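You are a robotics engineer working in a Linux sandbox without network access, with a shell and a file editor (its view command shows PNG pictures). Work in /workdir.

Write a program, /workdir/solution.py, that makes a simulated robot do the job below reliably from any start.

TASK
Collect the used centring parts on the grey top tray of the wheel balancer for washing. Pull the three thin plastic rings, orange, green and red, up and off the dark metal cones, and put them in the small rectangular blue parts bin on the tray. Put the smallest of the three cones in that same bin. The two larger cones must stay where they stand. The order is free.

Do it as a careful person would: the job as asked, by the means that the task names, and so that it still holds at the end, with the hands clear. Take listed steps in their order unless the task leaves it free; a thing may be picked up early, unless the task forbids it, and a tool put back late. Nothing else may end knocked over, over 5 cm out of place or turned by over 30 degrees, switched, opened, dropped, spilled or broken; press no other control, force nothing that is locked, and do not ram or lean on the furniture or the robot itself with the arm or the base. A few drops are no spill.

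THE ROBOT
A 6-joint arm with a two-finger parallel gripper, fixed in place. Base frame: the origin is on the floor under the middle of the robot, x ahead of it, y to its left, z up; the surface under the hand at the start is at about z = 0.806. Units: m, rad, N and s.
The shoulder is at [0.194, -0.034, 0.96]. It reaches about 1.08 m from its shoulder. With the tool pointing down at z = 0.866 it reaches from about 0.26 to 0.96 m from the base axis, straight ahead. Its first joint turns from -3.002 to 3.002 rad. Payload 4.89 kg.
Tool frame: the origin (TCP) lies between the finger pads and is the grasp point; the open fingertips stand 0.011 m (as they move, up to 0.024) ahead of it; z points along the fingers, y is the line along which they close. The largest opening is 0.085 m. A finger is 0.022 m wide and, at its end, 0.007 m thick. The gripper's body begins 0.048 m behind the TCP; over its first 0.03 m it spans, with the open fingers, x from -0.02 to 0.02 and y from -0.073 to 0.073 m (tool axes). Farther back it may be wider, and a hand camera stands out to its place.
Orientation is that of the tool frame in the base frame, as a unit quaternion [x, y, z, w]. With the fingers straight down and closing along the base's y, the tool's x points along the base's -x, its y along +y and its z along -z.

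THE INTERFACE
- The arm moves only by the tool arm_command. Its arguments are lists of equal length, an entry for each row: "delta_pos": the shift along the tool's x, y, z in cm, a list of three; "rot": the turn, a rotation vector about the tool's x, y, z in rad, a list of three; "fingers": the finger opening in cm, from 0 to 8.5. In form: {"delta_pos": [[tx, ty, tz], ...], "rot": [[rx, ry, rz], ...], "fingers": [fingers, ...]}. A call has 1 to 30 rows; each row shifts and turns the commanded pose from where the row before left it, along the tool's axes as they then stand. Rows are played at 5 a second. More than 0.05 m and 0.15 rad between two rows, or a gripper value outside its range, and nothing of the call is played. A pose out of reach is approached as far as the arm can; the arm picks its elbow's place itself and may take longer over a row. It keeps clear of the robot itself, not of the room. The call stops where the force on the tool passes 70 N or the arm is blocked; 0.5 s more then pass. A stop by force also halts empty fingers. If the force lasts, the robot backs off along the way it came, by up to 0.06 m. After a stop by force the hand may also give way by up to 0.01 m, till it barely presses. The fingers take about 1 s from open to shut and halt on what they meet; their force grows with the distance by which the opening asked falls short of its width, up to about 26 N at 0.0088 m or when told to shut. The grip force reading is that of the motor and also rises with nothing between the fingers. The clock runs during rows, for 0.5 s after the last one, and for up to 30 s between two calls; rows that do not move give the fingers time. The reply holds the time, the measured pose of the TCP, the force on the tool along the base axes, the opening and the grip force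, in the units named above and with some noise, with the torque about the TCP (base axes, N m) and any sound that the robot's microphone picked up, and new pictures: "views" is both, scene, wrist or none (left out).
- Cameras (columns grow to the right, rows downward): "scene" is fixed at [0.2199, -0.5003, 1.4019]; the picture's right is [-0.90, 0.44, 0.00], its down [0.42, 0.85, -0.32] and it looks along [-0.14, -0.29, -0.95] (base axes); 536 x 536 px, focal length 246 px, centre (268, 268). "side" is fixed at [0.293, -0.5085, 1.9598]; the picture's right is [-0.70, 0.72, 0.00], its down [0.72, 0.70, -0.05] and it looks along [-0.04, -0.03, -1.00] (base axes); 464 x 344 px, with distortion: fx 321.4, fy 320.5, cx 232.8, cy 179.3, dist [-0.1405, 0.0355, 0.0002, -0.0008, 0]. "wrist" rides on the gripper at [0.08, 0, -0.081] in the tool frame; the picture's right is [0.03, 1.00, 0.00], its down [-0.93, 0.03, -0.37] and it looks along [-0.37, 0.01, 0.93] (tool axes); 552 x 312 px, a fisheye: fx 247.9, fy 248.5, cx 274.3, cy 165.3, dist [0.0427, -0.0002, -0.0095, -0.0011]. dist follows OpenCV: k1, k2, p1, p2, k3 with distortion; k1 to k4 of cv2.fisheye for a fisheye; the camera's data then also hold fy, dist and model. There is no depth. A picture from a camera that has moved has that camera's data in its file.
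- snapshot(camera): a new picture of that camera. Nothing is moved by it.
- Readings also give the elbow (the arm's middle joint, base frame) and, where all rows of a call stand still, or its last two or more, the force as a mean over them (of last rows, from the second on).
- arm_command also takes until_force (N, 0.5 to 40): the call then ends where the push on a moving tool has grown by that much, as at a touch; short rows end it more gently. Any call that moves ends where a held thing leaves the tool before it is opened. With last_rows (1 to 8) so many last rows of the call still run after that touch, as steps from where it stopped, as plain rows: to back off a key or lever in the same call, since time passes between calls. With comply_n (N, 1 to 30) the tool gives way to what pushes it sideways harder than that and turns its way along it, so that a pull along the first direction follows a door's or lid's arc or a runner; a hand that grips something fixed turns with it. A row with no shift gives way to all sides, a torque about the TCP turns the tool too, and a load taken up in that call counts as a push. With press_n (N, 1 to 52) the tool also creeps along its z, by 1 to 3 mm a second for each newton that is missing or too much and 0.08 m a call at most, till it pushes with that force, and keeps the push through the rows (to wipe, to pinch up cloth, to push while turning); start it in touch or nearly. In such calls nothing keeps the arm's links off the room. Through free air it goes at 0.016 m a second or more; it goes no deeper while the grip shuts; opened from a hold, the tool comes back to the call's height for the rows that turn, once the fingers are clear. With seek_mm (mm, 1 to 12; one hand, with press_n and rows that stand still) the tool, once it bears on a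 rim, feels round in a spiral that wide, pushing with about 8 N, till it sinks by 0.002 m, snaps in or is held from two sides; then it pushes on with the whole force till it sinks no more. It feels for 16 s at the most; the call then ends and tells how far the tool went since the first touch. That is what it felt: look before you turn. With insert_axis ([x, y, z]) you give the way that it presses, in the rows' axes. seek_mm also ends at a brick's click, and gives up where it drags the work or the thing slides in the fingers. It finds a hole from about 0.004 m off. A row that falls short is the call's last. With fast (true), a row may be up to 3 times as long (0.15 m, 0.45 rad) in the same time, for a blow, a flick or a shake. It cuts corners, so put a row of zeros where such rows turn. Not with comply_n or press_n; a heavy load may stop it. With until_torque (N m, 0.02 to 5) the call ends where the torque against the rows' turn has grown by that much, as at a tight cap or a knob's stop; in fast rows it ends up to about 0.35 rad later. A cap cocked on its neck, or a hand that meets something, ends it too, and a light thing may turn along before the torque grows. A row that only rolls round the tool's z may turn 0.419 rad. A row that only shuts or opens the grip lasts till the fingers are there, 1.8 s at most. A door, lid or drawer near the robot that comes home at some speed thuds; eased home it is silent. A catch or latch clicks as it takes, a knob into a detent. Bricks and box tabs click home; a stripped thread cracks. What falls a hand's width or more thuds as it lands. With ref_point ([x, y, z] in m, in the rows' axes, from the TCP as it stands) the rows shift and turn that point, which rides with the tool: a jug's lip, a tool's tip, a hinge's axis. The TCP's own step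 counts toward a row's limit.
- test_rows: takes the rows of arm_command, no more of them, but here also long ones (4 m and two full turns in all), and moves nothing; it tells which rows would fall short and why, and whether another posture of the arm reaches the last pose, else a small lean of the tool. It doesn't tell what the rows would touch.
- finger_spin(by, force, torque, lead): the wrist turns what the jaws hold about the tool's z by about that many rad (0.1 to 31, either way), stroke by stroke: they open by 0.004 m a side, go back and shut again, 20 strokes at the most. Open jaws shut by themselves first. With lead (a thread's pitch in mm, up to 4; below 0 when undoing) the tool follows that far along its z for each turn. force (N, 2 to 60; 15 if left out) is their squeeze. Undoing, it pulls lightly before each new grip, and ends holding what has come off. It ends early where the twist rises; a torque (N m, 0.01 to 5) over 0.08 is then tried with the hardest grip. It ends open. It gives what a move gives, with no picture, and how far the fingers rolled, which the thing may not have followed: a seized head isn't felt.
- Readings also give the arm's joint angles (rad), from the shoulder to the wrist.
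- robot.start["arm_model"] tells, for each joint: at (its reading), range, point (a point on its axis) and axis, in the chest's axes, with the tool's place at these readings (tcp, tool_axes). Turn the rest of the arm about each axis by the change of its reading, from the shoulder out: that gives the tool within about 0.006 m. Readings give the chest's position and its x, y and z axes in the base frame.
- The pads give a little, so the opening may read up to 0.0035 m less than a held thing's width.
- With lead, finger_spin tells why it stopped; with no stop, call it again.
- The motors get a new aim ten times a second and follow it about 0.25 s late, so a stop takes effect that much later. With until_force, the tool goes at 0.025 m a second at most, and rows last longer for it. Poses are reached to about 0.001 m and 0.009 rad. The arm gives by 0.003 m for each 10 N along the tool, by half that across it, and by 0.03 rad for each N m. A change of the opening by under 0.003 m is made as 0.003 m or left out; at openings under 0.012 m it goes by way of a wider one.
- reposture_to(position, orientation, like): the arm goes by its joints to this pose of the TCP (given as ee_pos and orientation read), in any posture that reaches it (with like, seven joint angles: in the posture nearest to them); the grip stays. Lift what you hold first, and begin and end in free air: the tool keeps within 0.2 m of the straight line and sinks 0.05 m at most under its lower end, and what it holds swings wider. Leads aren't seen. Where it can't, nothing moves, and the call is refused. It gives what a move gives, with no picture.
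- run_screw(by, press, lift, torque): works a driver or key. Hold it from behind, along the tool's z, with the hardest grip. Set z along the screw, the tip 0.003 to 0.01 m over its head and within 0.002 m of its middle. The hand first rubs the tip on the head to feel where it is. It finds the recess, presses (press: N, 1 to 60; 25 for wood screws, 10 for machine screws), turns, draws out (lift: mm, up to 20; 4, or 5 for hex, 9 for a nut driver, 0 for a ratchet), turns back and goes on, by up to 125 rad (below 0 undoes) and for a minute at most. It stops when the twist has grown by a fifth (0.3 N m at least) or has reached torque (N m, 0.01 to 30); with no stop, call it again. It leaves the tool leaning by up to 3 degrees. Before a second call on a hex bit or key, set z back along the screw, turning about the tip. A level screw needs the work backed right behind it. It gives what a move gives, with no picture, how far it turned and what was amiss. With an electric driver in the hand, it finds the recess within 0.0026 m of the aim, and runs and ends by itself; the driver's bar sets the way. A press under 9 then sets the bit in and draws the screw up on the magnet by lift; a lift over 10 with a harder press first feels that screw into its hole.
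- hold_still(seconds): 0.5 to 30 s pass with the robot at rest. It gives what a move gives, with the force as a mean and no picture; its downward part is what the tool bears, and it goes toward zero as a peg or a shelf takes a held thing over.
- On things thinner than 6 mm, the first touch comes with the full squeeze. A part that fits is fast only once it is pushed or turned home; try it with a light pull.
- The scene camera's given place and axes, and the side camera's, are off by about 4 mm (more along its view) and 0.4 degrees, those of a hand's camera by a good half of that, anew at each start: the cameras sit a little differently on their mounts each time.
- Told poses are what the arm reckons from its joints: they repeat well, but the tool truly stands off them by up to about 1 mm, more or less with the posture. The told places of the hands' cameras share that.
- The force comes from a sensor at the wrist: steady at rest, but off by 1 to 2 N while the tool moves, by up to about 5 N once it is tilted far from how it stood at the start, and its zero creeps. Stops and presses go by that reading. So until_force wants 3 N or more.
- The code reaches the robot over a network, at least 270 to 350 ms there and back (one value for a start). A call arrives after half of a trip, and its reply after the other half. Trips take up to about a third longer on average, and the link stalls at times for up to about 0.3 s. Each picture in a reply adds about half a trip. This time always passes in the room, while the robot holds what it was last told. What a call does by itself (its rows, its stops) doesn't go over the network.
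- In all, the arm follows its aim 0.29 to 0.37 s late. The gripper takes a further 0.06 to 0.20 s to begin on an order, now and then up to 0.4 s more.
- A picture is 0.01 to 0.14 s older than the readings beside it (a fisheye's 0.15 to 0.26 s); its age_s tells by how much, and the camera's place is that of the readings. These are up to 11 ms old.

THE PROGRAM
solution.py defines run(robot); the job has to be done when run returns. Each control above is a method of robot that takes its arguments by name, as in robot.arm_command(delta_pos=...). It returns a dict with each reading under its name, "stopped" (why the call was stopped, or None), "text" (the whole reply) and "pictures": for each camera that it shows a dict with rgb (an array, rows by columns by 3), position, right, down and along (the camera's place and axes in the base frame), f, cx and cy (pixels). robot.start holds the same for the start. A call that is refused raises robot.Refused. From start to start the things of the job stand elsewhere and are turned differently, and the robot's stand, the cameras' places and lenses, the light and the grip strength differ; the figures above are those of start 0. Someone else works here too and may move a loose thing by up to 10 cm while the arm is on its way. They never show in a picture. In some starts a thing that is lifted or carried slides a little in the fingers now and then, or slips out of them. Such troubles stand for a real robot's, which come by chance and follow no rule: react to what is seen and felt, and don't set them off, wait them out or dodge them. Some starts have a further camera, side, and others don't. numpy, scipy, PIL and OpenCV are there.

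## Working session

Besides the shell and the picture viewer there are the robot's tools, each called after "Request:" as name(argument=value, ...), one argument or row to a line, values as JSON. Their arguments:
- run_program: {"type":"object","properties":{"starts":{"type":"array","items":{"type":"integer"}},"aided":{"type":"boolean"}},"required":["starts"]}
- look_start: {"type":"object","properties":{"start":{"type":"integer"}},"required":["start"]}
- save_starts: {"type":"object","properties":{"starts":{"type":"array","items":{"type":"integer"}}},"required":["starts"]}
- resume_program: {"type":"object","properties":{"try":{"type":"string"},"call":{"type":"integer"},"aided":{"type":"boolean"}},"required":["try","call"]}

Start 0 reads:
clock: 0.0
ee_pos: [0.0543, -0.5656, 1.0888]
orientation: [0.0, 1.0, 0.0, 0.0]
contact_force: [0.0, 0.0, 0.0]
wrist_torque: [0.0, 0.0, 0.0]
width: 0.0852
grip_force: 0.2
joint angles: [-1.82, 0.143, 0.0, 1.555, 1.698, 1.571, -1.82]
elbow: [0.052, -0.0609, 1.381]
chest position: [0.0001, -0.0001, 0.96]
chest axes: [[1.0, 0.0, 0.0], [0.0, 1.0, 0.0], [0.0, 0.0, 1.0]]
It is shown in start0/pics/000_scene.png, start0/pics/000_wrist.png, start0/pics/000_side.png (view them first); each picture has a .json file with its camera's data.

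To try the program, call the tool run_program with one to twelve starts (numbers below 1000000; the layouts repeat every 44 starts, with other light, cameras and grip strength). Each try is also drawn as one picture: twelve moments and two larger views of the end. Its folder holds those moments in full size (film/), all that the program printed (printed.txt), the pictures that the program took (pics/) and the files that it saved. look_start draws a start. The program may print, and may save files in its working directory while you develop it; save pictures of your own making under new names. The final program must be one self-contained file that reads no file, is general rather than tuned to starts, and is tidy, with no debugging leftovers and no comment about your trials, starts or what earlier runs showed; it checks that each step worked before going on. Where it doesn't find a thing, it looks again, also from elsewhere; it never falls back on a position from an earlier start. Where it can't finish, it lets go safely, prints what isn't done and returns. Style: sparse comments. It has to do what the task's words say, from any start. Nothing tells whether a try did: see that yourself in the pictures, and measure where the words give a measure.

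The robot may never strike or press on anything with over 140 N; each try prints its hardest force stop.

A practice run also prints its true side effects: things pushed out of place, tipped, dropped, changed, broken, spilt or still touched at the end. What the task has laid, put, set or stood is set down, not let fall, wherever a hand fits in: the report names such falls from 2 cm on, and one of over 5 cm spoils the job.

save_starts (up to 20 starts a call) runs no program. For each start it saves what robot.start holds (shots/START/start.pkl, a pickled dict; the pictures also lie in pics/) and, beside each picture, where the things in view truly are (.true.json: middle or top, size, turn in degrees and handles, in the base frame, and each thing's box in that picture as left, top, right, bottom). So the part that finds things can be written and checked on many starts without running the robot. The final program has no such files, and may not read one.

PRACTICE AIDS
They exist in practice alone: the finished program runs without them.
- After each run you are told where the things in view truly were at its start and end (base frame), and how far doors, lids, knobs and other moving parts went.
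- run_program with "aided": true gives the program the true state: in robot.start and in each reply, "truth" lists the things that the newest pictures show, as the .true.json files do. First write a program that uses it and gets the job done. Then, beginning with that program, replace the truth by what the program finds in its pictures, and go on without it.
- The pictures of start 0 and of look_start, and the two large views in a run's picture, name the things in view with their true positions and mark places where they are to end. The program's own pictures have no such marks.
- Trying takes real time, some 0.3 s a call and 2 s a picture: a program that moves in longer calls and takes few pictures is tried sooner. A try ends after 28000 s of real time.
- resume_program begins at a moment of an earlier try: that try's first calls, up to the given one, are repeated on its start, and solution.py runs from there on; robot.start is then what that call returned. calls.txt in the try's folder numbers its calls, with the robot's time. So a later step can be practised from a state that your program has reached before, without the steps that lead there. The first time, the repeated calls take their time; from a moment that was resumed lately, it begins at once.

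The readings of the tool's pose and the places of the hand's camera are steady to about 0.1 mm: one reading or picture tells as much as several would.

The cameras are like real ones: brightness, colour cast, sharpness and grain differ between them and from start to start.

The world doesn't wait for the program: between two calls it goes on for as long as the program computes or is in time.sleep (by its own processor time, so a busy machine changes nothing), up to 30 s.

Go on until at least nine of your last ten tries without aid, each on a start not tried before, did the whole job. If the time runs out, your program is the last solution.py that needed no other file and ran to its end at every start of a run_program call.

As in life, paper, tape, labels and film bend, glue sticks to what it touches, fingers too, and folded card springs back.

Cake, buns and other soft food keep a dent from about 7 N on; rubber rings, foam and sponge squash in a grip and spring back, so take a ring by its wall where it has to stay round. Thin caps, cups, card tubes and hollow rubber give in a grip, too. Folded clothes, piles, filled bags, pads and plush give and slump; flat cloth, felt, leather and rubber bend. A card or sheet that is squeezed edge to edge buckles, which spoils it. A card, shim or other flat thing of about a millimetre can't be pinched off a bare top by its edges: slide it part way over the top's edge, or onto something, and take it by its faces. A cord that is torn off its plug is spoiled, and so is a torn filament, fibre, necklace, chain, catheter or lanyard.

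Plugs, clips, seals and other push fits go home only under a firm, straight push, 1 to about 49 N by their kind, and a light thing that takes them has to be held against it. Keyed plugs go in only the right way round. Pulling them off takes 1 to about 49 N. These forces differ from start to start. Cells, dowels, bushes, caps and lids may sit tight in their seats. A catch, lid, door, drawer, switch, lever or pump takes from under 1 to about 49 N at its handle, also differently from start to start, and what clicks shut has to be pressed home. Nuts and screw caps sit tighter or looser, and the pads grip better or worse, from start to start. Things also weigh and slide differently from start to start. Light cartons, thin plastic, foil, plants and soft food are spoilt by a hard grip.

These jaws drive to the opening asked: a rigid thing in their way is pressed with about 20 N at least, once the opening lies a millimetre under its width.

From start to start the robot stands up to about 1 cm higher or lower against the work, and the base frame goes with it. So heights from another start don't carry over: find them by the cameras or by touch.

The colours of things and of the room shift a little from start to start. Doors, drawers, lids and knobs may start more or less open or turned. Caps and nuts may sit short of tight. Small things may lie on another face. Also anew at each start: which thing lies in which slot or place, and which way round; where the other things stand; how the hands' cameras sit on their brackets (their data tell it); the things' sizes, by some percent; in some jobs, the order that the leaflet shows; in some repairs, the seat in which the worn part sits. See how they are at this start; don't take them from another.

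```bash
cd /workdir; ls -laR . | head -50; cat start0/pics/*.json; nproc; python3 -c "import cv2, scipy, numpy; print(cv2.__version__, scipy.__version__, numpy.__version__)"
```

```text
.:
total 16
drwxr-xr-x  4 agent agent 4096 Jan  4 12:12 .
drwxr-xr-x 22 root  root  4096 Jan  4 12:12 ..
drwxr-xr-x  2 agent agent 4096 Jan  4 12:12 pics
drwxr-xr-x  3 agent agent 4096 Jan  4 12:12 start0

./pics:
total 8
drwxr-xr-x 2 agent agent 4096 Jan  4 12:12 .
drwxr-xr-x 4 agent agent 4096 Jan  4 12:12 ..

./start0:
total 12
drwxr-xr-x 3 agent agent 4096 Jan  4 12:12 .
drwxr-xr-x 4 agent agent 4096 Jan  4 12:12 ..
drwxr-xr-x 2 agent agent 4096 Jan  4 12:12 pics

./start0/pics:
total 964
drwxr-xr-x 2 agent agent   4096 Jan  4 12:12 .
drwxr-xr-x 3 agent agent   4096 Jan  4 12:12 ..
-rw-r--r-- 1 agent agent    198 Jan  1  1970 000_scene.json
-rw-r--r-- 1 agent agent 407260 Jan  1  1970 000_scene.png
-rw-r--r-- 1 agent agent    277 Jan  1  1970 000_side.json
-rw-r--r-- 1 agent agent 271990 Jan  1  1970 000_side.png
-rw-r--r-- 1 agent agent    277 Jan  1  1970 000_wrist.json
-rw-r--r-- 1 agent agent 280747 Jan  1  1970 000_wrist.png
{"position": [0.2199, -0.5003, 1.4019], "right": [-0.8958, 0.4445, 0.0], "down": [0.421, 0.8482, -0.3214], "along": [-0.1429, -0.2879, -0.9469], "f": 246.1, "cx": 268.0, "cy": 268.0, "age_s": 0.101}{"position": [0.293, -0.5085, 1.9598], "right": [-0.6973, 0.7168, 0.0], "down": [0.7159, 0.6965, -0.0493], "along": [-0.0354, -0.0344, -0.9988], "f": 321.4, "cx": 232.8, "cy": 179.3, "fy": 320.5, "dist": [-0.1405, 0.0355, 0.0002, -0.0008, 0], "model": "radial", "age_s": 0.124}{"position": [-0.026, -0.5653, 1.1701], "right": [-0.034, 0.9994, -0.0018], "down": [0.9271, 0.0322, 0.3735], "along": [0.3733, 0.0111, -0.9276], "f": 247.9, "cx": 274.3, "cy": 165.3, "fy": 248.5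, "dist": [0.0427, -0.0002, -0.0095, -0.0011], "model": "fisheye", "age_s": 0.219}2
4.12.0 1.16.1 2.3.5
```

View /workdir/start0/pics/000_scene.png

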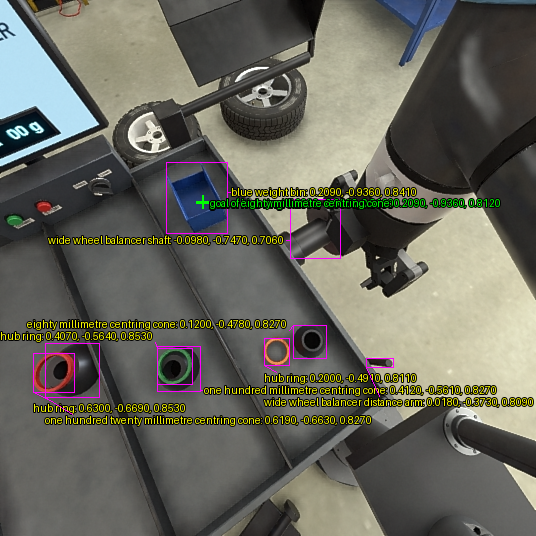

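View /workdir/start0/pics/000_wrist.png

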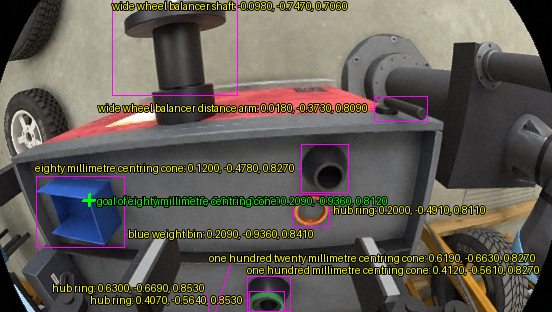

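View /workdir/start0/pics/000_side.png

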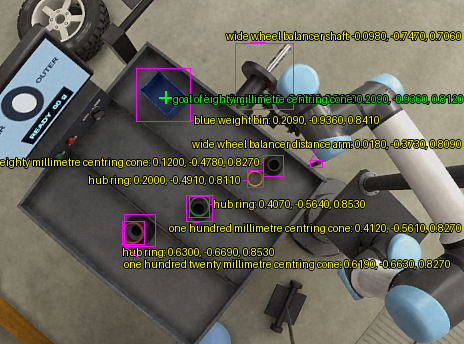

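Request:
save_starts(
  starts=[0,1,2,3,4,5,6,7,8,9,10,11,12,13,14,15,16,17,18,19],
)

```text
shots/0: start.pkl, pics/000_scene.true.json, pics/000_wrist.true.json, pics/000_side.true.json
shots/1: start.pkl, pics/000_scene.true.json, pics/000_wrist.true.json, pics/000_side.true.json
shots/2: start.pkl, pics/000_scene.true.json, pics/000_wrist.true.json, pics/000_side.true.json
shots/3: start.pkl, pics/000_scene.true.json, pics/000_wrist.true.json, pics/000_side.true.json
shots/4: start.pkl, pics/000_scene.true.json, pics/000_wrist.true.json, pics/000_side.true.json
shots/5: start.pkl, pics/000_scene.true.json, pics/000_wrist.true.json, pics/000_side.true.json
shots/6: start.pkl, pics/000_scene.true.json, pics/000_wrist.true.json, pics/000_side.true.json
shots/7: start.pkl, pics/000_scene.true.json, pics/000_wrist.true.json, pics/000_side.true.json
shots/8: start.pkl, pics/000_scene.true.json, pics/000_wrist.true.json, pics/000_side.true.json
shots/9: start.pkl, pics/000_scene.true.json, pics/000_wrist.true.json, pics/000_side.true.json
shots/10: start.pkl, pics/000_scene.true.json, pics/000_wrist.true.json, pics/000_side.true.json
shots/11: start.pkl, pics/000_scene.true.json, pics/000_wrist.true.json, pics/000_side.true.json
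shots/12: start.pkl, pics/000_scene.true.json, pics/000_wrist.true.json, pics/000_side.true.json
shots/13: start.pkl, pics/000_scene.true.json, pics/000_wrist.true.json, pics/000_side.true.json
shots/14: start.pkl, pics/000_scene.true.json, pics/000_wrist.true.json, pics/000_side.true.json
shots/15: start.pkl, pics/000_scene.true.json, pics/000_wrist.true.json, pics/000_side.true.json
shots/16: start.pkl, pics/000_scene.true.json, pics/000_wrist.true.json, pics/000_side.true.json
shots/17: start.pkl, pics/000_scene.true.json, pics/000_wrist.true.json, pics/000_side.true.json
shots/18: start.pkl, pics/000_scene.true.json, pics/000_wrist.true.json, pics/000_side.true.json
shots/19: start.pkl, pics/000_scene.true.json, pics/000_wrist.true.json, pics/000_side.true.json
```

Request:
save_starts(
  starts=[20,21,22,23,24,25,26,27,28,29,30,31,32,33,34,35,36,37,38,39],
)

```text
shots/20: start.pkl, pics/000_scene.true.json, pics/000_wrist.true.json, pics/000_side.true.json
shots/21: start.pkl, pics/000_scene.true.json, pics/000_wrist.true.json, pics/000_side.true.json
shots/22: start.pkl, pics/000_scene.true.json, pics/000_wrist.true.json, pics/000_side.true.json
shots/23: start.pkl, pics/000_scene.true.json, pics/000_wrist.true.json, pics/000_side.true.json
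shots/24: start.pkl, pics/000_scene.true.json, pics/000_wrist.true.json, pics/000_side.true.json
shots/25: start.pkl, pics/000_scene.true.json, pics/000_wrist.true.json, pics/000_side.true.json
shots/26: start.pkl, pics/000_scene.true.json, pics/000_wrist.true.json, pics/000_side.true.json
shots/27: start.pkl, pics/000_scene.true.json, pics/000_wrist.true.json, pics/000_side.true.json
shots/28: start.pkl, pics/000_scene.true.json, pics/000_wrist.true.json, pics/000_side.true.json
shots/29: start.pkl, pics/000_scene.true.json, pics/000_wrist.true.json, pics/000_side.true.json
shots/30: start.pkl, pics/000_scene.true.json, pics/000_wrist.true.json, pics/000_side.true.json
shots/31: start.pkl, pics/000_scene.true.json, pics/000_wrist.true.json, pics/000_side.true.json
shots/32: start.pkl, pics/000_scene.true.json, pics/000_wrist.true.json, pics/000_side.true.json
shots/33: start.pkl, pics/000_scene.true.json, pics/000_wrist.true.json, pics/000_side.true.json
shots/34: start.pkl, pics/000_scene.true.json, pics/000_wrist.true.json, pics/000_side.true.json
shots/35: start.pkl, pics/000_scene.true.json, pics/000_wrist.true.json, pics/000_side.true.json
shots/36: start.pkl, pics/000_scene.true.json, pics/000_wrist.true.json, pics/000_side.true.json
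shots/37: start.pkl, pics/000_scene.true.json, pics/000_wrist.true.json, pics/000_side.true.json
shots/38: start.pkl, pics/000_scene.true.json, pics/000_wrist.true.json, pics/000_side.true.json
shots/39: start.pkl, pics/000_scene.true.json, pics/000_wrist.true.json, pics/000_side.true.json
```

```bash
cd /workdir; ls -R shots/0; cat shots/0/pics/000_scene.true.json; python3 -c "
import pickle
s=pickle.load(open('shots/0/start.pkl','rb'))
for k,v in s.items():
    if k=='pictures':
        for c,p in v.items(): print(c,{a:(b if a!='rgb' else b.shape) for a,b in p.items()})
    else: print(k,repr(v))
"
```

```text
shots/0:
pics
start.pkl

shots/0/pics:
000_scene.json
000_scene.png
000_scene.true.json
000_side.json
000_side.png
000_side.true.json
000_wrist.json
000_wrist.png
000_wrist.true.json
{"time_s": 0.0, "things": [{"name": "hub ring", "centre": [0.407, -0.564, 0.853], "size": [0.063, 0.066, 0.01], "yaw": 13.0, "tilt": 0, "foot_top_z": [0.848, 0.858], "box": [157, 348, 192, 384]}, {"name": "blue weight bin", "top": [0.209, -0.936, 0.809], "size": [0.084, 0.131], "yaw": 0.0}, {"name": "hub ring", "centre": [0.63, -0.669, 0.853], "size": [0.068, 0.072, 0.01], "yaw": -130.0, "tilt": 0, "foot_top_z": [0.848, 0.858], "box": [33, 353, 74, 392]}, {"name": "hub ring", "centre": [0.2, -0.491, 0.811], "size": [0.052, 0.055, 0.01], "yaw": 58.0, "tilt": 180, "foot_top_z": [0.806, 0.816], "box": [264, 338, 289, 365]}, {"name": "blue weight bin", "centre": [0.209, -0.936, 0.841], "size": [0.098, 0.15, 0.07], "yaw": 0.0, "tilt": 0, "foot_top_z": [0.806, 0.876], "box": [166, 162, 227, 233]}, {"name": "eighty millimetre centring cone", "centre": [0.12, -0.478, 0.827], "size": [0.075, 0.071, 0.042], "yaw": 4.0, "tilt": 0, "foot_top_z": [0.806, 0.848], "box": [293, 325, 326, 358]}, {"name":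 "one hundred millimetre centring cone", "centre": [0.412, -0.561, 0.827], "size": [0.094, 0.089, 0.042], "yaw": -94.0, "tilt": 0, "foot_top_z": [0.806, 0.848], "box": [157, 346, 200, 391]}, {"name": "one hundred twenty millimetre centring cone", "centre": [0.619, -0.663, 0.827], "size": [0.112, 0.107, 0.042], "yaw": 140.0, "tilt": 0, "foot_top_z": [0.806, 0.848], "box": [45, 343, 99, 397]}, {"name": "wide wheel balancer distance arm", "centre": [0.018, -0.373, 0.809], "handles": [[0.012, -0.374, 0.846]], "moves": "slides", "axis": [-1.0, -0.1, 0.0], "now": -0.0, "shut_open": [0.0, 0.18], "box": [366, 358, 393, 367]}, {"name": "wide wheel balancer shaft", "centre": [-0.098, -0.747, 0.706], "moves": "turns", "axis": [-1.0, -0.1, 0.0], "pivot": [-0.032, -0.74, 0.706], "now": -0.0, "shut_open": [0.0, 360.0], "box": [290, 199, 340, 258]}]}stopped None
text 'clock: 0.0\nee_pos: [0.0543, -0.5656, 1.0888]\norientation: [0.0, 1.0, 0.0, 0.0]\ncontact_force: [0.0, 0.0, 0.0]\nwrist_torque: [0.0, 0.0, 0.0]\nwidth: 0.0852\ngrip_force: 0.2\njoint angles: [-1.82, 0.143, 0.0, 1.555, 1.698, 1.571, -1.82]\nelbow: [0.052, -0.0609, 1.381]\nchest position: [0.0001, -0.0001, 0.96]\nchest axes: [[1.0, 0.0, 0.0], [0.0, 1.0, 0.0], [0.0, 0.0, 1.0]]'
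clock 0.0
ee_pos [0.0543, -0.5656, 1.0888]
orientation [0.0, 1.0, 0.0, 0.0]
contact_force [0.0, 0.0, 0.0]
wrist_torque [0.0, 0.0, 0.0]
width 0.0852
grip_force 0.2
joint angles [-1.82, 0.143, 0.0, 1.555, 1.698, 1.571, -1.82]
elbow [0.052, -0.0609, 1.381]
chest position [0.0001, -0.0001, 0.96]
chest axes [[1.0, 0.0, 0.0], [0.0, 1.0, 0.0], [0.0, 0.0, 1.0]]
scene {'position': array([ 0.2199, -0.5003,  1.4019]), 'right': array([-0.8958,  0.4445,  0.    ]), 'down': array([ 0.421 ,  0.8482, -0.3214]), 'along': array([-0.1429, -0.2879, -0.9469]), 'f': 246.1, 'cx': 268.0, 'cy': 268.0, 'age_s': 0.101, 'rgb': (536, 536, 3)}
wrist {'position': array([-0.026 , -0.5653,  1.1701]), 'right': array([-0.034 ,  0.9994, -0.0018]), 'down': array([0.9271, 0.0322, 0.3735]), 'along': array([ 0.3733,  0.0111, -0.9276]), 'f': 247.9, 'cx': 274.3, 'cy': 165.3, 'fy': 248.5, 'dist': array([ 0.0427, -0.0002, -0.0095, -0.0011]), 'model': 'fisheye', 'age_s': 0.219, 'rgb': (312, 552, 3)}
side {'position': array([ 0.293 , -0.5085,  1.9598]), 'right': array([-0.6973,  0.7168,  0.    ]), 'down': array([ 0.7159,  0.6965, -0.0493]), 'along': array([-0.0354, -0.0344, -0.9988]), 'f': 321.4, 'cx': 232.8, 'cy': 179.3, 'fy': 320.5, 'dist': array([-0.1405,  0.0355,  0.0002, -0.0008,  0.    ]), 'model': 'radial', 'age_s': 0.124, 'rgb': (344, 464, 3)}
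arm_model {'at': [-1.82003, 0.14347, 0.0, 1.55456, 1.69768, 1.57097, -1.82003], 'range': [[-2.96706, 2.96706], [-1.65806, 1.95477], [0.0, 0.0], [0.03491, 2.86234], [-1.15192, 4.76475], [-2.96706, 2.96706], [-3.05433, 3.05433]], 'point': [[0.06, 0.0, 0.0], [0.1937, -0.034, 0.0], [0.1937, -0.034, 0.0], [0.0518, -0.0606, 0.4206], [-0.0441, -0.4374, 0.3709], [0.0789, -0.4688, 0.3709], [0.0543, -0.5656, 0.2708]], 'axis': [[0.0, 0.0, 1.0], [0.9691, -0.2467, 0.0], [0.0, 0.0, 0.0], [0.9691, -0.2467, 0.0], [-0.9691, 0.2467, 0.0], [0.2467, 0.9691, 0.0003], [-0.0001, 0.0004, -1.0]], 'slides': [False, False, False, False, False, False, False], 'tcp': [0.0543, -0.5656, 0.1288], 'tool_axes': [[-1.0, 0.0001, 0.0001], [0.0001, 1.0, 0.0004], [-0.0001, 0.0004, -1.0]]}
```

```bash
cd /workdir; cat > summ.py <<'E'
import json,pickle,glob,sys
import numpy as np
def truth(s):
    th={}
    for c in ('scene','side','wrist'):
        try: t=json.load(open(f'shots/{s}/pics/000_{c}.true.json'))['things']
        except FileNotFoundError: continue
        for x in t:
            k=(x['name'],tuple(x.get('centre',x.get('top'))))
            th[k]=x
    return list(th.values())
if __name__=='__main__':
  for s in map(int,sys.argv[1:]):
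    st=pickle.load(open(f'shots/{s}/start.pkl','rb'))
    print('==',s,st['ee_pos'],st['orientation'],{c:(np.round(p['position'],2).tolist(),p['rgb'].shape[:2],round(p['f']),p.get('model')) for c,p in st['pictures'].items()})
    for x in sorted(truth(s),key=lambda x:x['name']):
        if 'wide' in x['name'] or 'top' in x: continue
        print('   ',x['name'][:18],x['centre'],x.get('size'),x.get('yaw'),x.get('tilt'),x.get('foot_top_z'))
E
python3 summ.py $(seq 0 15)
```

```text
== 0 [0.0543, -0.5656, 1.0888] [0.0, 1.0, 0.0, 0.0] {'scene': ([0.22, -0.5, 1.4], (536, 536), 246, None), 'wrist': ([-0.03, -0.57, 1.17], (312, 552), 248, 'fisheye'), 'side': ([0.29, -0.51, 1.96], (344, 464), 321, 'radial')}
    blue weight bin [0.209, -0.936, 0.841] [0.098, 0.15, 0.07] 0.0 0 [0.806, 0.876]
    eighty millimetre  [0.12, -0.478, 0.827] [0.075, 0.071, 0.042] 4.0 0 [0.806, 0.848]
    hub ring [0.407, -0.564, 0.853] [0.063, 0.066, 0.01] 13.0 0 [0.848, 0.858]
    hub ring [0.63, -0.669, 0.853] [0.068, 0.072, 0.01] -130.0 0 [0.848, 0.858]
    hub ring [0.2, -0.491, 0.811] [0.052, 0.055, 0.01] 58.0 180 [0.806, 0.816]
    one hundred millim [0.412, -0.561, 0.827] [0.094, 0.089, 0.042] -94.0 0 [0.806, 0.848]
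    one hundred twenty [0.619, -0.663, 0.827] [0.112, 0.107, 0.042] 140.0 0 [0.806, 0.848]
== 1 [0.5171, -0.216, 1.21] [0.0, 1.0, 0.0, 0.0] {'scene': ([0.22, -0.5, 1.58], (536, 536), 201, None), 'wrist': ([0.44, -0.21, 1.3], (312, 552), 286, 'fisheye'), 'side': ([0.84, -0.44, 1.87], (344, 464), 397, 'radial')}
    blue weight bin [0.802, -0.534, 0.856] [0.103, 0.157, 0.074] -49.0 0 [0.819, 0.893]
    eighty millimetre  [0.491, -0.8, 0.841] [0.078, 0.075, 0.044] -59.0 0 [0.819, 0.863]
    hub ring [0.464, -0.508, 0.848] [0.065, 0.069, 0.01] 174.0 60 [0.809, 0.887]
    hub ring [0.417, -0.105, 0.868] [0.071, 0.074, 0.01] 161.0 0 [0.863, 0.873]
    hub ring [0.474, -0.76, 0.843] [0.054, 0.057, 0.01] 6.0 56 [0.811, 0.876]
    one hundred millim [0.454, -0.548, 0.841] [0.098, 0.093, 0.044] 85.0 0 [0.819, 0.863]
    one hundred twenty [0.428, -0.104, 0.841] [0.118, 0.112, 0.044] 54.0 0 [0.819, 0.863]
== 2 [0.432, -0.2885, 1.115] [0.0, 1.0, 0.0, 0.0] {'scene': ([0.05, -0.5, 1.41], (536, 536), 269, None), 'wrist': ([0.35, -0.28, 1.2], (312, 552), 260, 'fisheye'), 'side': ([0.38, -0.54, 1.91], (344, 464), 346, 'radial')}
    blue weight bin [0.189, -0.923, 0.848] [0.099, 0.151, 0.071] -8.0 0 [0.812, 0.883]
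    eighty millimetre  [0.271, -0.604, 0.833] [0.076, 0.072, 0.043] -105.0 0 [0.812, 0.855]
    hub ring [0.389, -0.796, 0.844] [0.07, 0.074, 0.011] 80.0 56 [0.812, 0.877]
    hub ring [0.72, -0.502, 0.845] [0.076, 0.08, 0.011] -36.0 50 [0.812, 0.878]
    hub ring [0.229, -0.532, 0.818] [0.059, 0.062, 0.011] 60.0 180 [0.812, 0.823]
    one hundred millim [0.394, -0.761, 0.833] [0.095, 0.09, 0.043] -25.0 0 [0.812, 0.855]
    one hundred twenty [0.754, -0.526, 0.833] [0.114, 0.108, 0.043] -98.0 0 [0.812, 0.855]
== 3 [-0.1353, -0.7641, 1.0683] [0.0, 1.0, 0.0, 0.0] {'scene': ([0.22, -0.65, 1.56], (536, 536), 202, None), 'wrist': ([-0.22, -0.76, 1.15], (312, 552), 256, 'fisheye'), 'side': ([0.59, -0.4, 1.85], (344, 464), 277, 'radial')}
    blue weight bin [0.112, -0.926, 0.841] [0.101, 0.154, 0.072] 94.0 0 [0.805, 0.877]
    eighty millimetre  [0.212, -0.501, 0.827] [0.077, 0.073, 0.043] -165.0 0 [0.805, 0.848]
    hub ring [0.465, -0.53, 0.835] [0.065, 0.069, 0.01] -45.0 90 [0.792, 0.878]
    hub ring [0.697, -0.555, 0.853] [0.071, 0.075, 0.01] 81.0 0 [0.848, 0.858]
    hub ring [0.188, -0.575, 0.81] [0.055, 0.057, 0.01] 38.0 180 [0.805, 0.815]
    one hundred millim [0.423, -0.57, 0.827] [0.096, 0.092, 0.043] -136.0 0 [0.805, 0.848]
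    one hundred twenty [0.704, -0.55, 0.827] [0.116, 0.11, 0.043] -20.0 0 [0.805, 0.848]
== 4 [-0.1505, -0.7609, 1.0746] [0.0, 1.0, 0.0, 0.0] {'scene': ([0.22, -0.65, 1.57], (536, 536), 212, None), 'wrist': ([-0.23, -0.76, 1.16], (312, 552), 278, 'fisheye'), 'side': ([0.64, -0.62, 1.92], (344, 464), 266, 'radial')}
    blue weight bin [0.227, -0.809, 0.848] [0.1, 0.152, 0.071] -169.0 0 [0.812, 0.884]
    eighty millimetre  [0.17, -0.38, 0.834] [0.076, 0.072, 0.043] 13.0 0 [0.812, 0.855]
    hub ring [0.412, -0.61, 0.818] [0.069, 0.072, 0.011] 38.0 180 [0.812, 0.823]
    hub ring [0.687, -0.519, 0.86] [0.074, 0.078, 0.011] 120.0 0 [0.855, 0.866]
    hub ring [0.139, -0.458, 0.818] [0.057, 0.06, 0.011] -177.0 180 [0.812, 0.823]
    one hundred millim [0.455, -0.53, 0.834] [0.095, 0.09, 0.043] -162.0 0 [0.812, 0.855]
    one hundred twenty [0.7, -0.525, 0.834] [0.114, 0.108, 0.043] 17.0 0 [0.812, 0.855]
== 5 [0.0248, -0.535, 1.1501] [-0.001, 1.0, 0.0, -0.001] {'scene': ([0.4, -0.65, 1.56], (536, 536), 180, None), 'wrist': ([-0.05, -0.54, 1.23], (312, 552), 242, 'fisheye'), 'side': ([0.36, -0.79, 1.91], (344, 464), 363, 'radial')}
    blue weight bin [0.019, -0.926, 0.844] [0.101, 0.155, 0.072] -177.0 0 [0.807, 0.88]
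    eighty millimetre  [0.046, -0.684, 0.829] [0.077, 0.073, 0.043] 115.0 0 [0.807, 0.851]
    hub ring [0.291, -0.808, 0.856] [0.063, 0.066, 0.01] 112.0 0 [0.851, 0.861]
    hub ring [0.615, -0.532, 0.856] [0.068, 0.072, 0.01] -88.0 0 [0.851, 0.861]
    hub ring [0.036, -0.62, 0.812] [0.053, 0.055, 0.01] -42.0 0 [0.807, 0.817]
    one hundred millim [0.3, -0.818, 0.829] [0.097, 0.092, 0.043] 5.0 0 [0.807, 0.851]
    one hundred twenty [0.612, -0.539, 0.829] [0.116, 0.11, 0.043] 169.0 0 [0.807, 0.851]
== 6 [0.4494, 0.1887, 1.1168] [-0.001, 1.0, 0.0, 0.0] {'scene': ([0.22, -0.5, 1.56], (536, 536), 207, None), 'wrist': ([0.37, 0.19, 1.2], (312, 552), 281, 'fisheye'), 'side': ([0.86, -0.11, 1.93], (344, 464), 322, 'radial')}
    blue weight bin [0.911, 0.159, 0.836] [0.097, 0.148, 0.069] -4.0 0 [0.801, 0.871]
    eighty millimetre  [0.939, -0.233, 0.822] [0.074, 0.07, 0.042] -19.0 0 [0.801, 0.843]
    hub ring [0.728, 0.257, 0.806] [0.066, 0.069, 0.01] 103.0 180 [0.801, 0.811]
    hub ring [0.446, 0.115, 0.848] [0.071, 0.075, 0.01] 81.0 0 [0.843, 0.853]
    hub ring [1.032, -0.271, 0.806] [0.055, 0.057, 0.01] 27.0 180 [0.801, 0.811]
    one hundred millim [0.661, 0.167, 0.822] [0.092, 0.088, 0.042] 101.0 0 [0.801, 0.843]
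    one hundred twenty [0.432, 0.113, 0.822] [0.111, 0.105, 0.042] 7.0 0 [0.801, 0.843]
== 7 [-0.1341, -0.7642, 1.0808] [0.0, 1.0, -0.001, 0.0] {'scene': ([0.22, -0.5, 1.57], (536, 536), 226, None), 'wrist': ([-0.21, -0.77, 1.16], (312, 552), 290, 'fisheye'), 'side': ([0.63, -0.61, 1.89], (344, 464), 285, 'radial')}
    blue weight bin [0.136, -0.837, 0.853] [0.103, 0.157, 0.073] 91.0 0 [0.816, 0.89]
    eighty millimetre  [0.234, -0.536, 0.838] [0.078, 0.074, 0.044] 84.0 0 [0.816, 0.86]
    hub ring [0.365, -0.507, 0.865] [0.068, 0.071, 0.01] -61.0 0 [0.86, 0.871]
    hub ring [0.674, -0.624, 0.865] [0.073, 0.077, 0.01] -170.0 0 [0.86, 0.871]
    hub ring [0.159, -0.551, 0.821] [0.056, 0.059, 0.01] -159.0 0 [0.816, 0.827]
    one hundred millim [0.372, -0.501, 0.838] [0.098, 0.093, 0.044] -138.0 0 [0.816, 0.86]
    one hundred twenty [0.674, -0.62, 0.838] [0.117, 0.112, 0.044] 98.0 0 [0.816, 0.86]
== 8 [0.3118, -0.4659, 1.1658] [0.0, 1.0, -0.001, 0.0] {'scene': ([0.05, -0.65, 1.4], (536, 536), 200, None), 'wrist': ([0.23, -0.47, 1.25], (312, 552), 272, 'fisheye'), 'side': ([0.54, -0.88, 1.8], (344, 464), 350, 'radial')}
    blue weight bin [0.244, -0.841, 0.838] [0.102, 0.156, 0.073] 79.0 0 [0.801, 0.874]
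    eighty millimetre  [0.274, -0.525, 0.823] [0.078, 0.074, 0.044] -119.0 0 [0.801, 0.845]
    hub ring [0.422, -0.481, 0.825] [0.066, 0.069, 0.01] -113.0 49 [0.786, 0.864]
    hub ring [0.69, -0.523, 0.85] [0.071, 0.075, 0.01] 165.0 0 [0.845, 0.855]
    hub ring [0.283, -0.533, 0.85] [0.055, 0.058, 0.01] -39.0 0 [0.845, 0.855]
    one hundred millim [0.467, -0.45, 0.823] [0.098, 0.093, 0.044] -171.0 0 [0.801, 0.845]
    one hundred twenty [0.696, -0.516, 0.823] [0.117, 0.111, 0.044] 70.0 0 [0.801, 0.845]
== 9 [0.124, -0.502, 1.0947] [0.0, 1.0, 0.0, -0.001] {'scene': ([0.4, -0.5, 1.41], (536, 536), 207, None), 'wrist': ([0.05, -0.5, 1.18], (312, 552), 284, 'fisheye'), 'side': ([0.66, -0.63, 1.89], (344, 464), 310, 'radial')}
    blue weight bin [0.197, -0.942, 0.847] [0.102, 0.155, 0.073] 83.0 0 [0.811, 0.883]
    eighty millimetre  [0.137, -0.621, 0.832] [0.078, 0.074, 0.044] 116.0 0 [0.811, 0.854]
    hub ring [0.498, -0.666, 0.844] [0.065, 0.068, 0.01] -103.0 53 [0.807, 0.881]
    hub ring [0.656, -0.761, 0.859] [0.07, 0.074, 0.01] 32.0 0 [0.854, 0.864]
    hub ring [0.11, -0.596, 0.833] [0.054, 0.057, 0.01] -155.0 70 [0.795, 0.871]
    one hundred millim [0.47, -0.687, 0.832] [0.097, 0.092, 0.044] 158.0 0 [0.811, 0.854]
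    one hundred twenty [0.658, -0.757, 0.832] [0.116, 0.111, 0.044] -76.0 0 [0.811, 0.854]
== 10 [0.183, -0.4034, 1.1783] [0.001, 1.0, 0.0, 0.0] {'scene': ([0.05, -0.65, 1.56], (536, 536), 215, None), 'wrist': ([0.11, -0.41, 1.26], (312, 552), 263, 'fisheye'), 'side': ([0.33, -0.63, 1.94], (344, 464), 342, 'radial')}
    blue weight bin [0.145, -0.715, 0.843] [0.103, 0.156, 0.073] 13.0 0 [0.807, 0.88]
    eighty millimetre  [0.049, -0.535, 0.829] [0.078, 0.074, 0.044] -39.0 0 [0.807, 0.851]
    hub ring [0.308, -0.645, 0.832] [0.064, 0.067, 0.01] -43.0 61 [0.789, 0.874]
    hub ring [0.676, -0.606, 0.856] [0.069, 0.073, 0.01] 30.0 0 [0.851, 0.861]
    hub ring [0.07, -0.456, 0.812] [0.053, 0.056, 0.01] -77.0 180 [0.807, 0.817]
    one hundred millim [0.313, -0.601, 0.829] [0.098, 0.093, 0.044] -147.0 0 [0.807, 0.851]
    one hundred twenty [0.677, -0.603, 0.829] [0.117, 0.112, 0.044] -71.0 0 [0.807, 0.851]
== 11 [-0.0325, -0.5592, 1.1768] [0.0, 1.0, 0.0, -0.001] {'scene': ([0.05, -0.65, 1.56], (536, 536), 204, None), 'wrist': ([-0.11, -0.56, 1.26], (312, 552), 266, 'fisheye'), 'side': ([0.55, -0.59, 1.96], (344, 464), 271, 'radial')}
    blue weight bin [0.126, -0.953, 0.843] [0.101, 0.155, 0.072] -111.0 0 [0.807, 0.88]
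    eighty millimetre  [0.183, -0.442, 0.829] [0.077, 0.074, 0.043] 57.0 0 [0.807, 0.851]
    hub ring [0.443, -0.588, 0.856] [0.066, 0.069, 0.01] 9.0 0 [0.851, 0.861]
    hub ring [0.672, -0.515, 0.856] [0.071, 0.075, 0.01] 170.0 0 [0.851, 0.861]
    hub ring [0.14, -0.405, 0.832] [0.055, 0.057, 0.01] 100.0 90 [0.797, 0.868]
    one hundred millim [0.444, -0.593, 0.829] [0.097, 0.092, 0.043] -95.0 0 [0.807, 0.851]
    one hundred twenty [0.679, -0.525, 0.829] [0.116, 0.11, 0.043] 66.0 0 [0.807, 0.851]
== 12 [0.523, -0.0158, 1.1473] [-0.001, 1.0, -0.001, 0.001] {'scene': ([0.22, 0.5, 1.57], (536, 536), 276, None), 'wrist': ([0.44, -0.01, 1.23], (312, 552), 258, 'fisheye'), 'side': ([0.85, 0.54, 1.88], (344, 464), 243, 'radial')}
    blue weight bin [0.915, 0.018, 0.847] [0.1, 0.152, 0.071] -170.0 0 [0.811, 0.882]
    eighty millimetre  [0.435, 0.072, 0.832] [0.076, 0.072, 0.043] -168.0 0 [0.811, 0.854]
    hub ring [0.457, 0.328, 0.816] [0.068, 0.072, 0.01] -173.0 180 [0.811, 0.821]
    hub ring [0.77, 0.601, 0.859] [0.074, 0.078, 0.01] 50.0 0 [0.854, 0.864]
    hub ring [0.442, 0.131, 0.837] [0.057, 0.06, 0.01] 91.0 124 [0.811, 0.864]
    one hundred millim [0.521, 0.213, 0.832] [0.095, 0.09, 0.043] 108.0 0 [0.811, 0.854]
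    one hundred twenty [0.755, 0.594, 0.832] [0.114, 0.108, 0.043] -36.0 0 [0.811, 0.854]
== 13 [0.4307, -0.1973, 1.108] [0.002, 1.0, -0.002, -0.002] {'scene': ([0.4, -0.5, 1.4], (536, 536), 198, None), 'wrist': ([0.36, -0.2, 1.19], (312, 552), 278, 'fisheye'), 'side': ([0.27, -0.69, 1.88], (344, 464), 386, 'radial')}
    blue weight bin [0.135, -0.54, 0.841] [0.099, 0.151, 0.071] 177.0 0 [0.806, 0.877]
    eighty millimetre  [0.102, -0.345, 0.827] [0.076, 0.072, 0.042] -95.0 0 [0.806, 0.848]
    hub ring [0.249, -0.634, 0.811] [0.067, 0.07, 0.01] 47.0 0 [0.806, 0.816]
    hub ring [0.622, -0.518, 0.853] [0.072, 0.076, 0.01] -13.0 0 [0.848, 0.859]
    hub ring [0.031, -0.341, 0.811] [0.056, 0.059, 0.01] 118.0 180 [0.806, 0.816]
    one hundred millim [0.272, -0.549, 0.827] [0.094, 0.09, 0.042] -7.0 0 [0.806, 0.848]
    one hundred twenty [0.618, -0.504, 0.827] [0.113, 0.108, 0.042] -105.0 0 [0.806, 0.848]
== 14 [0.3323, 0.3632, 1.1418] [-0.001, 1.0, 0.001, 0.001] {'scene': ([0.4, -0.65, 1.4], (536, 536), 254, None), 'wrist': ([0.25, 0.36, 1.23], (312, 552), 280, 'fisheye'), 'side': ([0.64, 0.14, 1.88], (344, 464), 277, 'radial')}
    blue weight bin [0.845, -0.032, 0.839] [0.099, 0.152, 0.071] 176.0 0 [0.803, 0.874]
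    eighty millimetre  [0.476, 0.088, 0.825] [0.076, 0.072, 0.043] -37.0 0 [0.803, 0.846]
    hub ring [0.792, 0.306, 0.808] [0.062, 0.065, 0.01] -97.0 0 [0.803, 0.813]
    hub ring [0.792, 0.44, 0.851] [0.067, 0.071, 0.01] 176.0 0 [0.846, 0.855]
    hub ring [0.4, 0.028, 0.808] [0.052, 0.054, 0.01] -161.0 180 [0.803, 0.813]
    one hundred millim [0.877, 0.279, 0.825] [0.095, 0.09, 0.043] 141.0 0 [0.803, 0.846]
    one hundred twenty [0.807, 0.448, 0.825] [0.114, 0.108, 0.043] 72.0 0 [0.803, 0.846]
== 15 [0.427, 0.2059, 1.1915] [0.0, 1.0, 0.002, 0.0] {'scene': ([0.22, -0.65, 1.57], (536, 536), 204, None), 'wrist': ([0.34, 0.21, 1.28], (312, 552), 284, 'fisheye'), 'side': ([0.66, 0.29, 1.87], (344, 464), 256, 'radial')}
    blue weight bin [0.772, -0.402, 0.848] [0.104, 0.159, 0.075] 113.0 0 [0.811, 0.885]
    eighty millimetre  [0.595, -0.352, 0.833] [0.08, 0.076, 0.045] 39.0 0 [0.811, 0.855]
    hub ring [0.551, 0.112, 0.86] [0.061, 0.064, 0.009] -158.0 0 [0.855, 0.865]
    hub ring [0.774, 0.352, 0.86] [0.066, 0.07, 0.009] -23.0 0 [0.855, 0.865]
    hub ring [0.55, -0.334, 0.831] [0.051, 0.054, 0.009] 65.0 90 [0.795, 0.868]
    one hundred millim [0.555, 0.107, 0.833] [0.099, 0.095, 0.045] 92.0 0 [0.811, 0.855]
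    one hundred twenty [0.776, 0.345, 0.833] [0.119, 0.113, 0.045] -111.0 0 [0.811, 0.855]
```

```bash
cd /workdir; python3 -c "
from PIL import Image
W=Image.new('RGB',(4*480,3*480))
for i in range(12):
    im=Image.open(f'shots/{i}/pics/000_scene.png'); im.thumbnail((480,480)); W.paste(im,(480*(i%4),480*(i//4)))
W.save('pics/m_scene.png')
"
```

```text
(no output)
```

View /workdir/pics/m_scene.png

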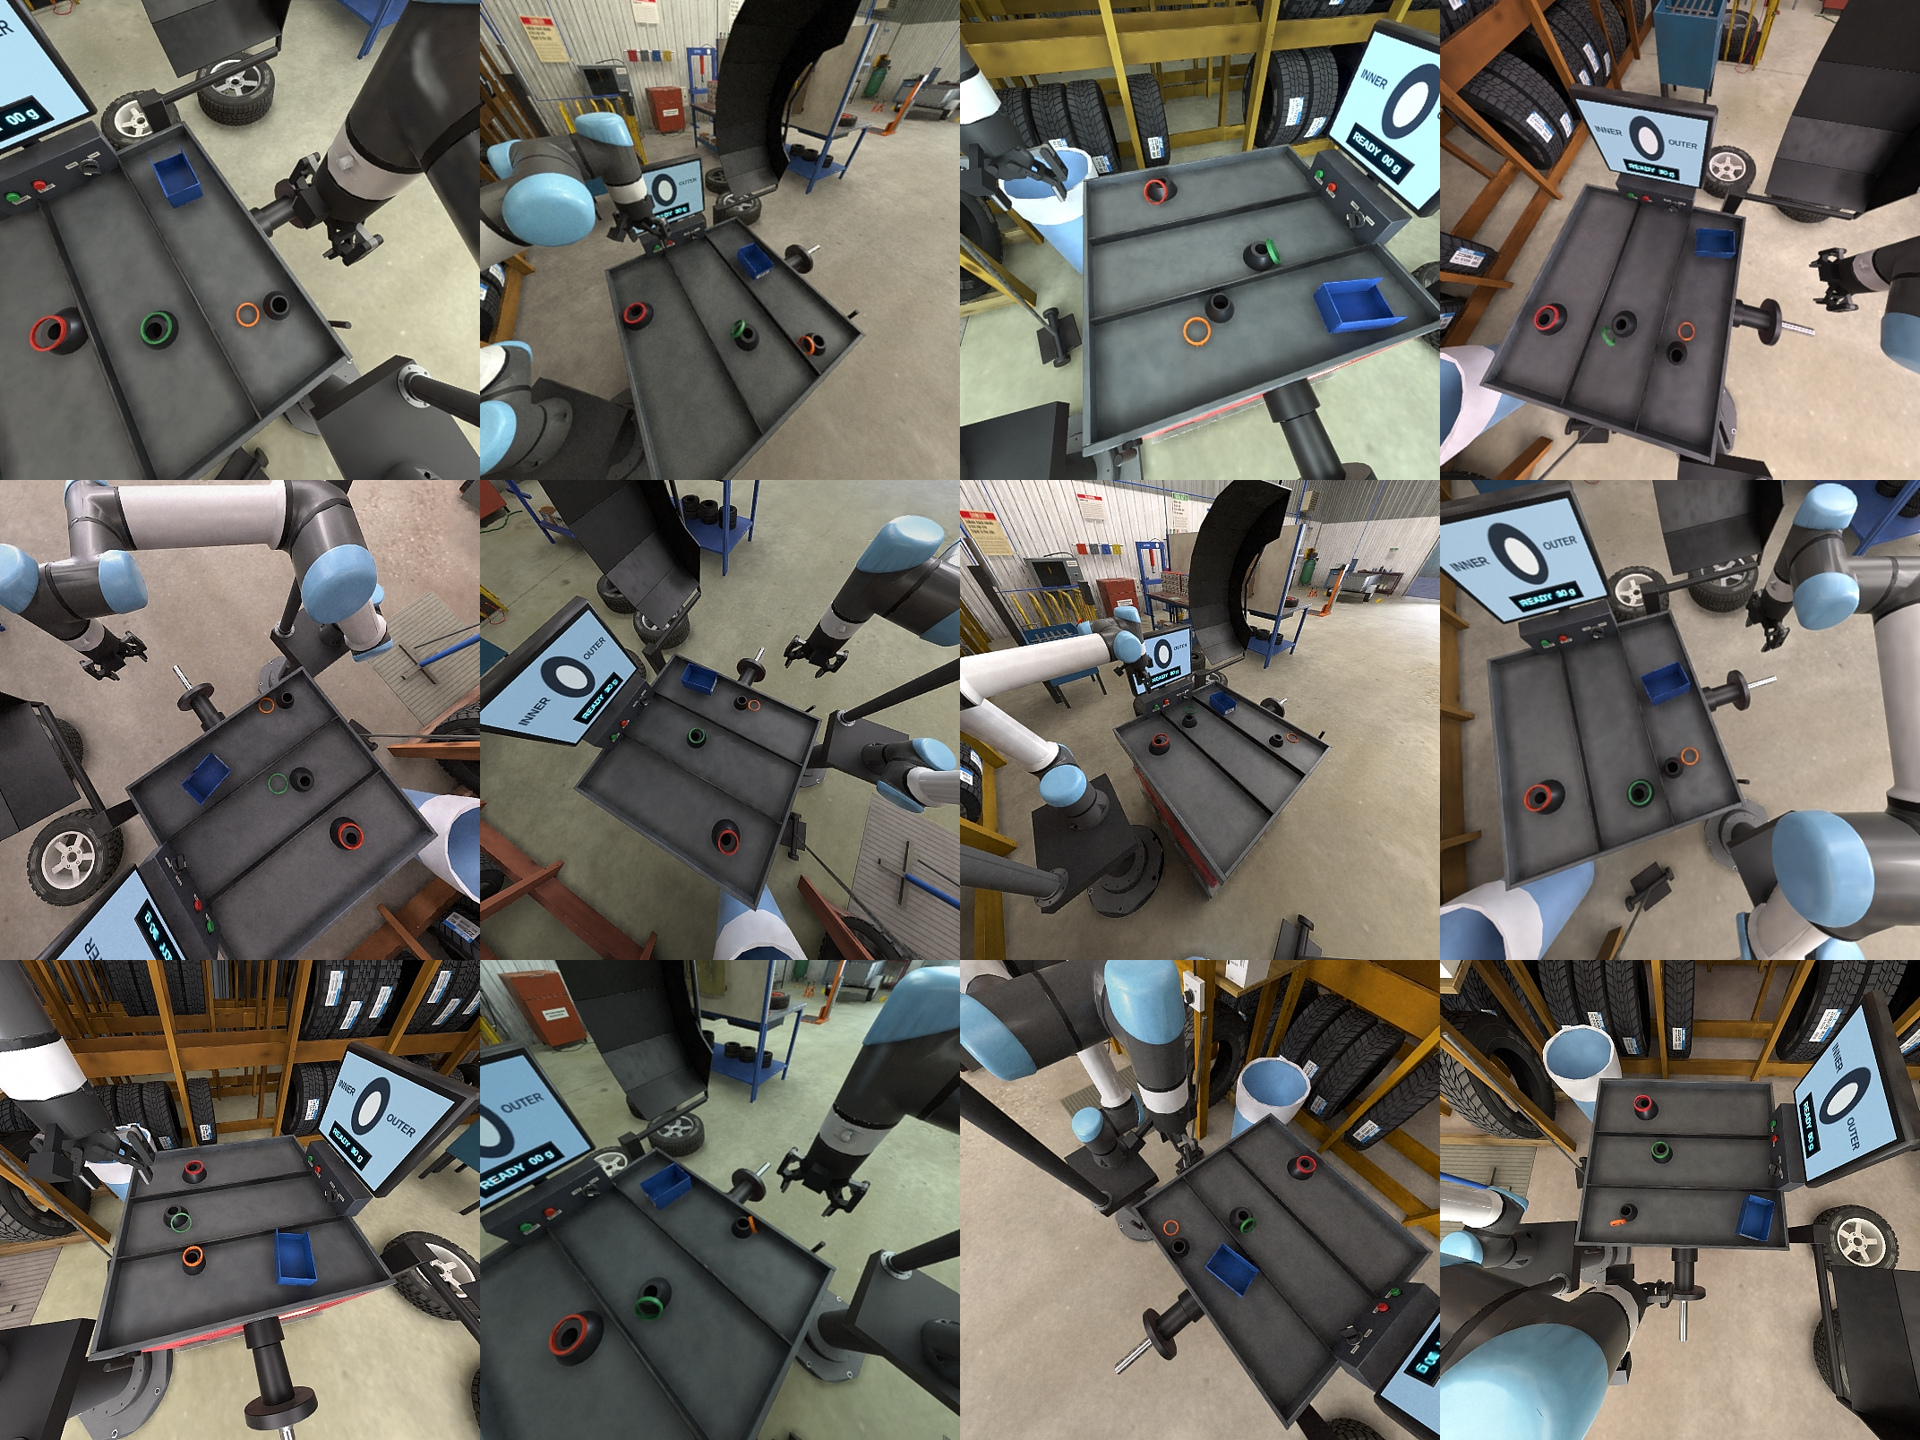

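Request:
save_starts(
  starts=[40,41,42,43,44,45,46,47,48,49,50,51,52,53,54,55,56,57,58,59],
)

```text
shots/40: start.pkl, pics/000_scene.true.json, pics/000_wrist.true.json, pics/000_side.true.json
shots/41: start.pkl, pics/000_scene.true.json, pics/000_wrist.true.json, pics/000_side.true.json
shots/42: start.pkl, pics/000_scene.true.json, pics/000_wrist.true.json, pics/000_side.true.json
shots/43: start.pkl, pics/000_scene.true.json, pics/000_wrist.true.json, pics/000_side.true.json
shots/44: start.pkl, pics/000_scene.true.json, pics/000_wrist.true.json, pics/000_side.true.json
shots/45: start.pkl, pics/000_scene.true.json, pics/000_wrist.true.json, pics/000_side.true.json
shots/46: start.pkl, pics/000_scene.true.json, pics/000_wrist.true.json, pics/000_side.true.json
shots/47: start.pkl, pics/000_scene.true.json, pics/000_wrist.true.json, pics/000_side.true.json
shots/48: start.pkl, pics/000_scene.true.json, pics/000_wrist.true.json, pics/000_side.true.json
shots/49: start.pkl, pics/000_scene.true.json, pics/000_wrist.true.json, pics/000_side.true.json
shots/50: start.pkl, pics/000_scene.true.json, pics/000_wrist.true.json, pics/000_side.true.json
shots/51: start.pkl, pics/000_scene.true.json, pics/000_wrist.true.json, pics/000_side.true.json
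shots/52: start.pkl, pics/000_scene.true.json, pics/000_wrist.true.json, pics/000_side.true.json
shots/53: start.pkl, pics/000_scene.true.json, pics/000_wrist.true.json, pics/000_side.true.json
shots/54: start.pkl, pics/000_scene.true.json, pics/000_wrist.true.json, pics/000_side.true.json
shots/55: start.pkl, pics/000_scene.true.json, pics/000_wrist.true.json, pics/000_side.true.json
shots/56: start.pkl, pics/000_scene.true.json, pics/000_wrist.true.json, pics/000_side.true.json
shots/57: start.pkl, pics/000_scene.true.json, pics/000_wrist.true.json, pics/000_side.true.json
shots/58: start.pkl, pics/000_scene.true.json, pics/000_wrist.true.json, pics/000_side.true.json
shots/59: start.pkl, pics/000_scene.true.json, pics/000_wrist.true.json, pics/000_side.true.json
```

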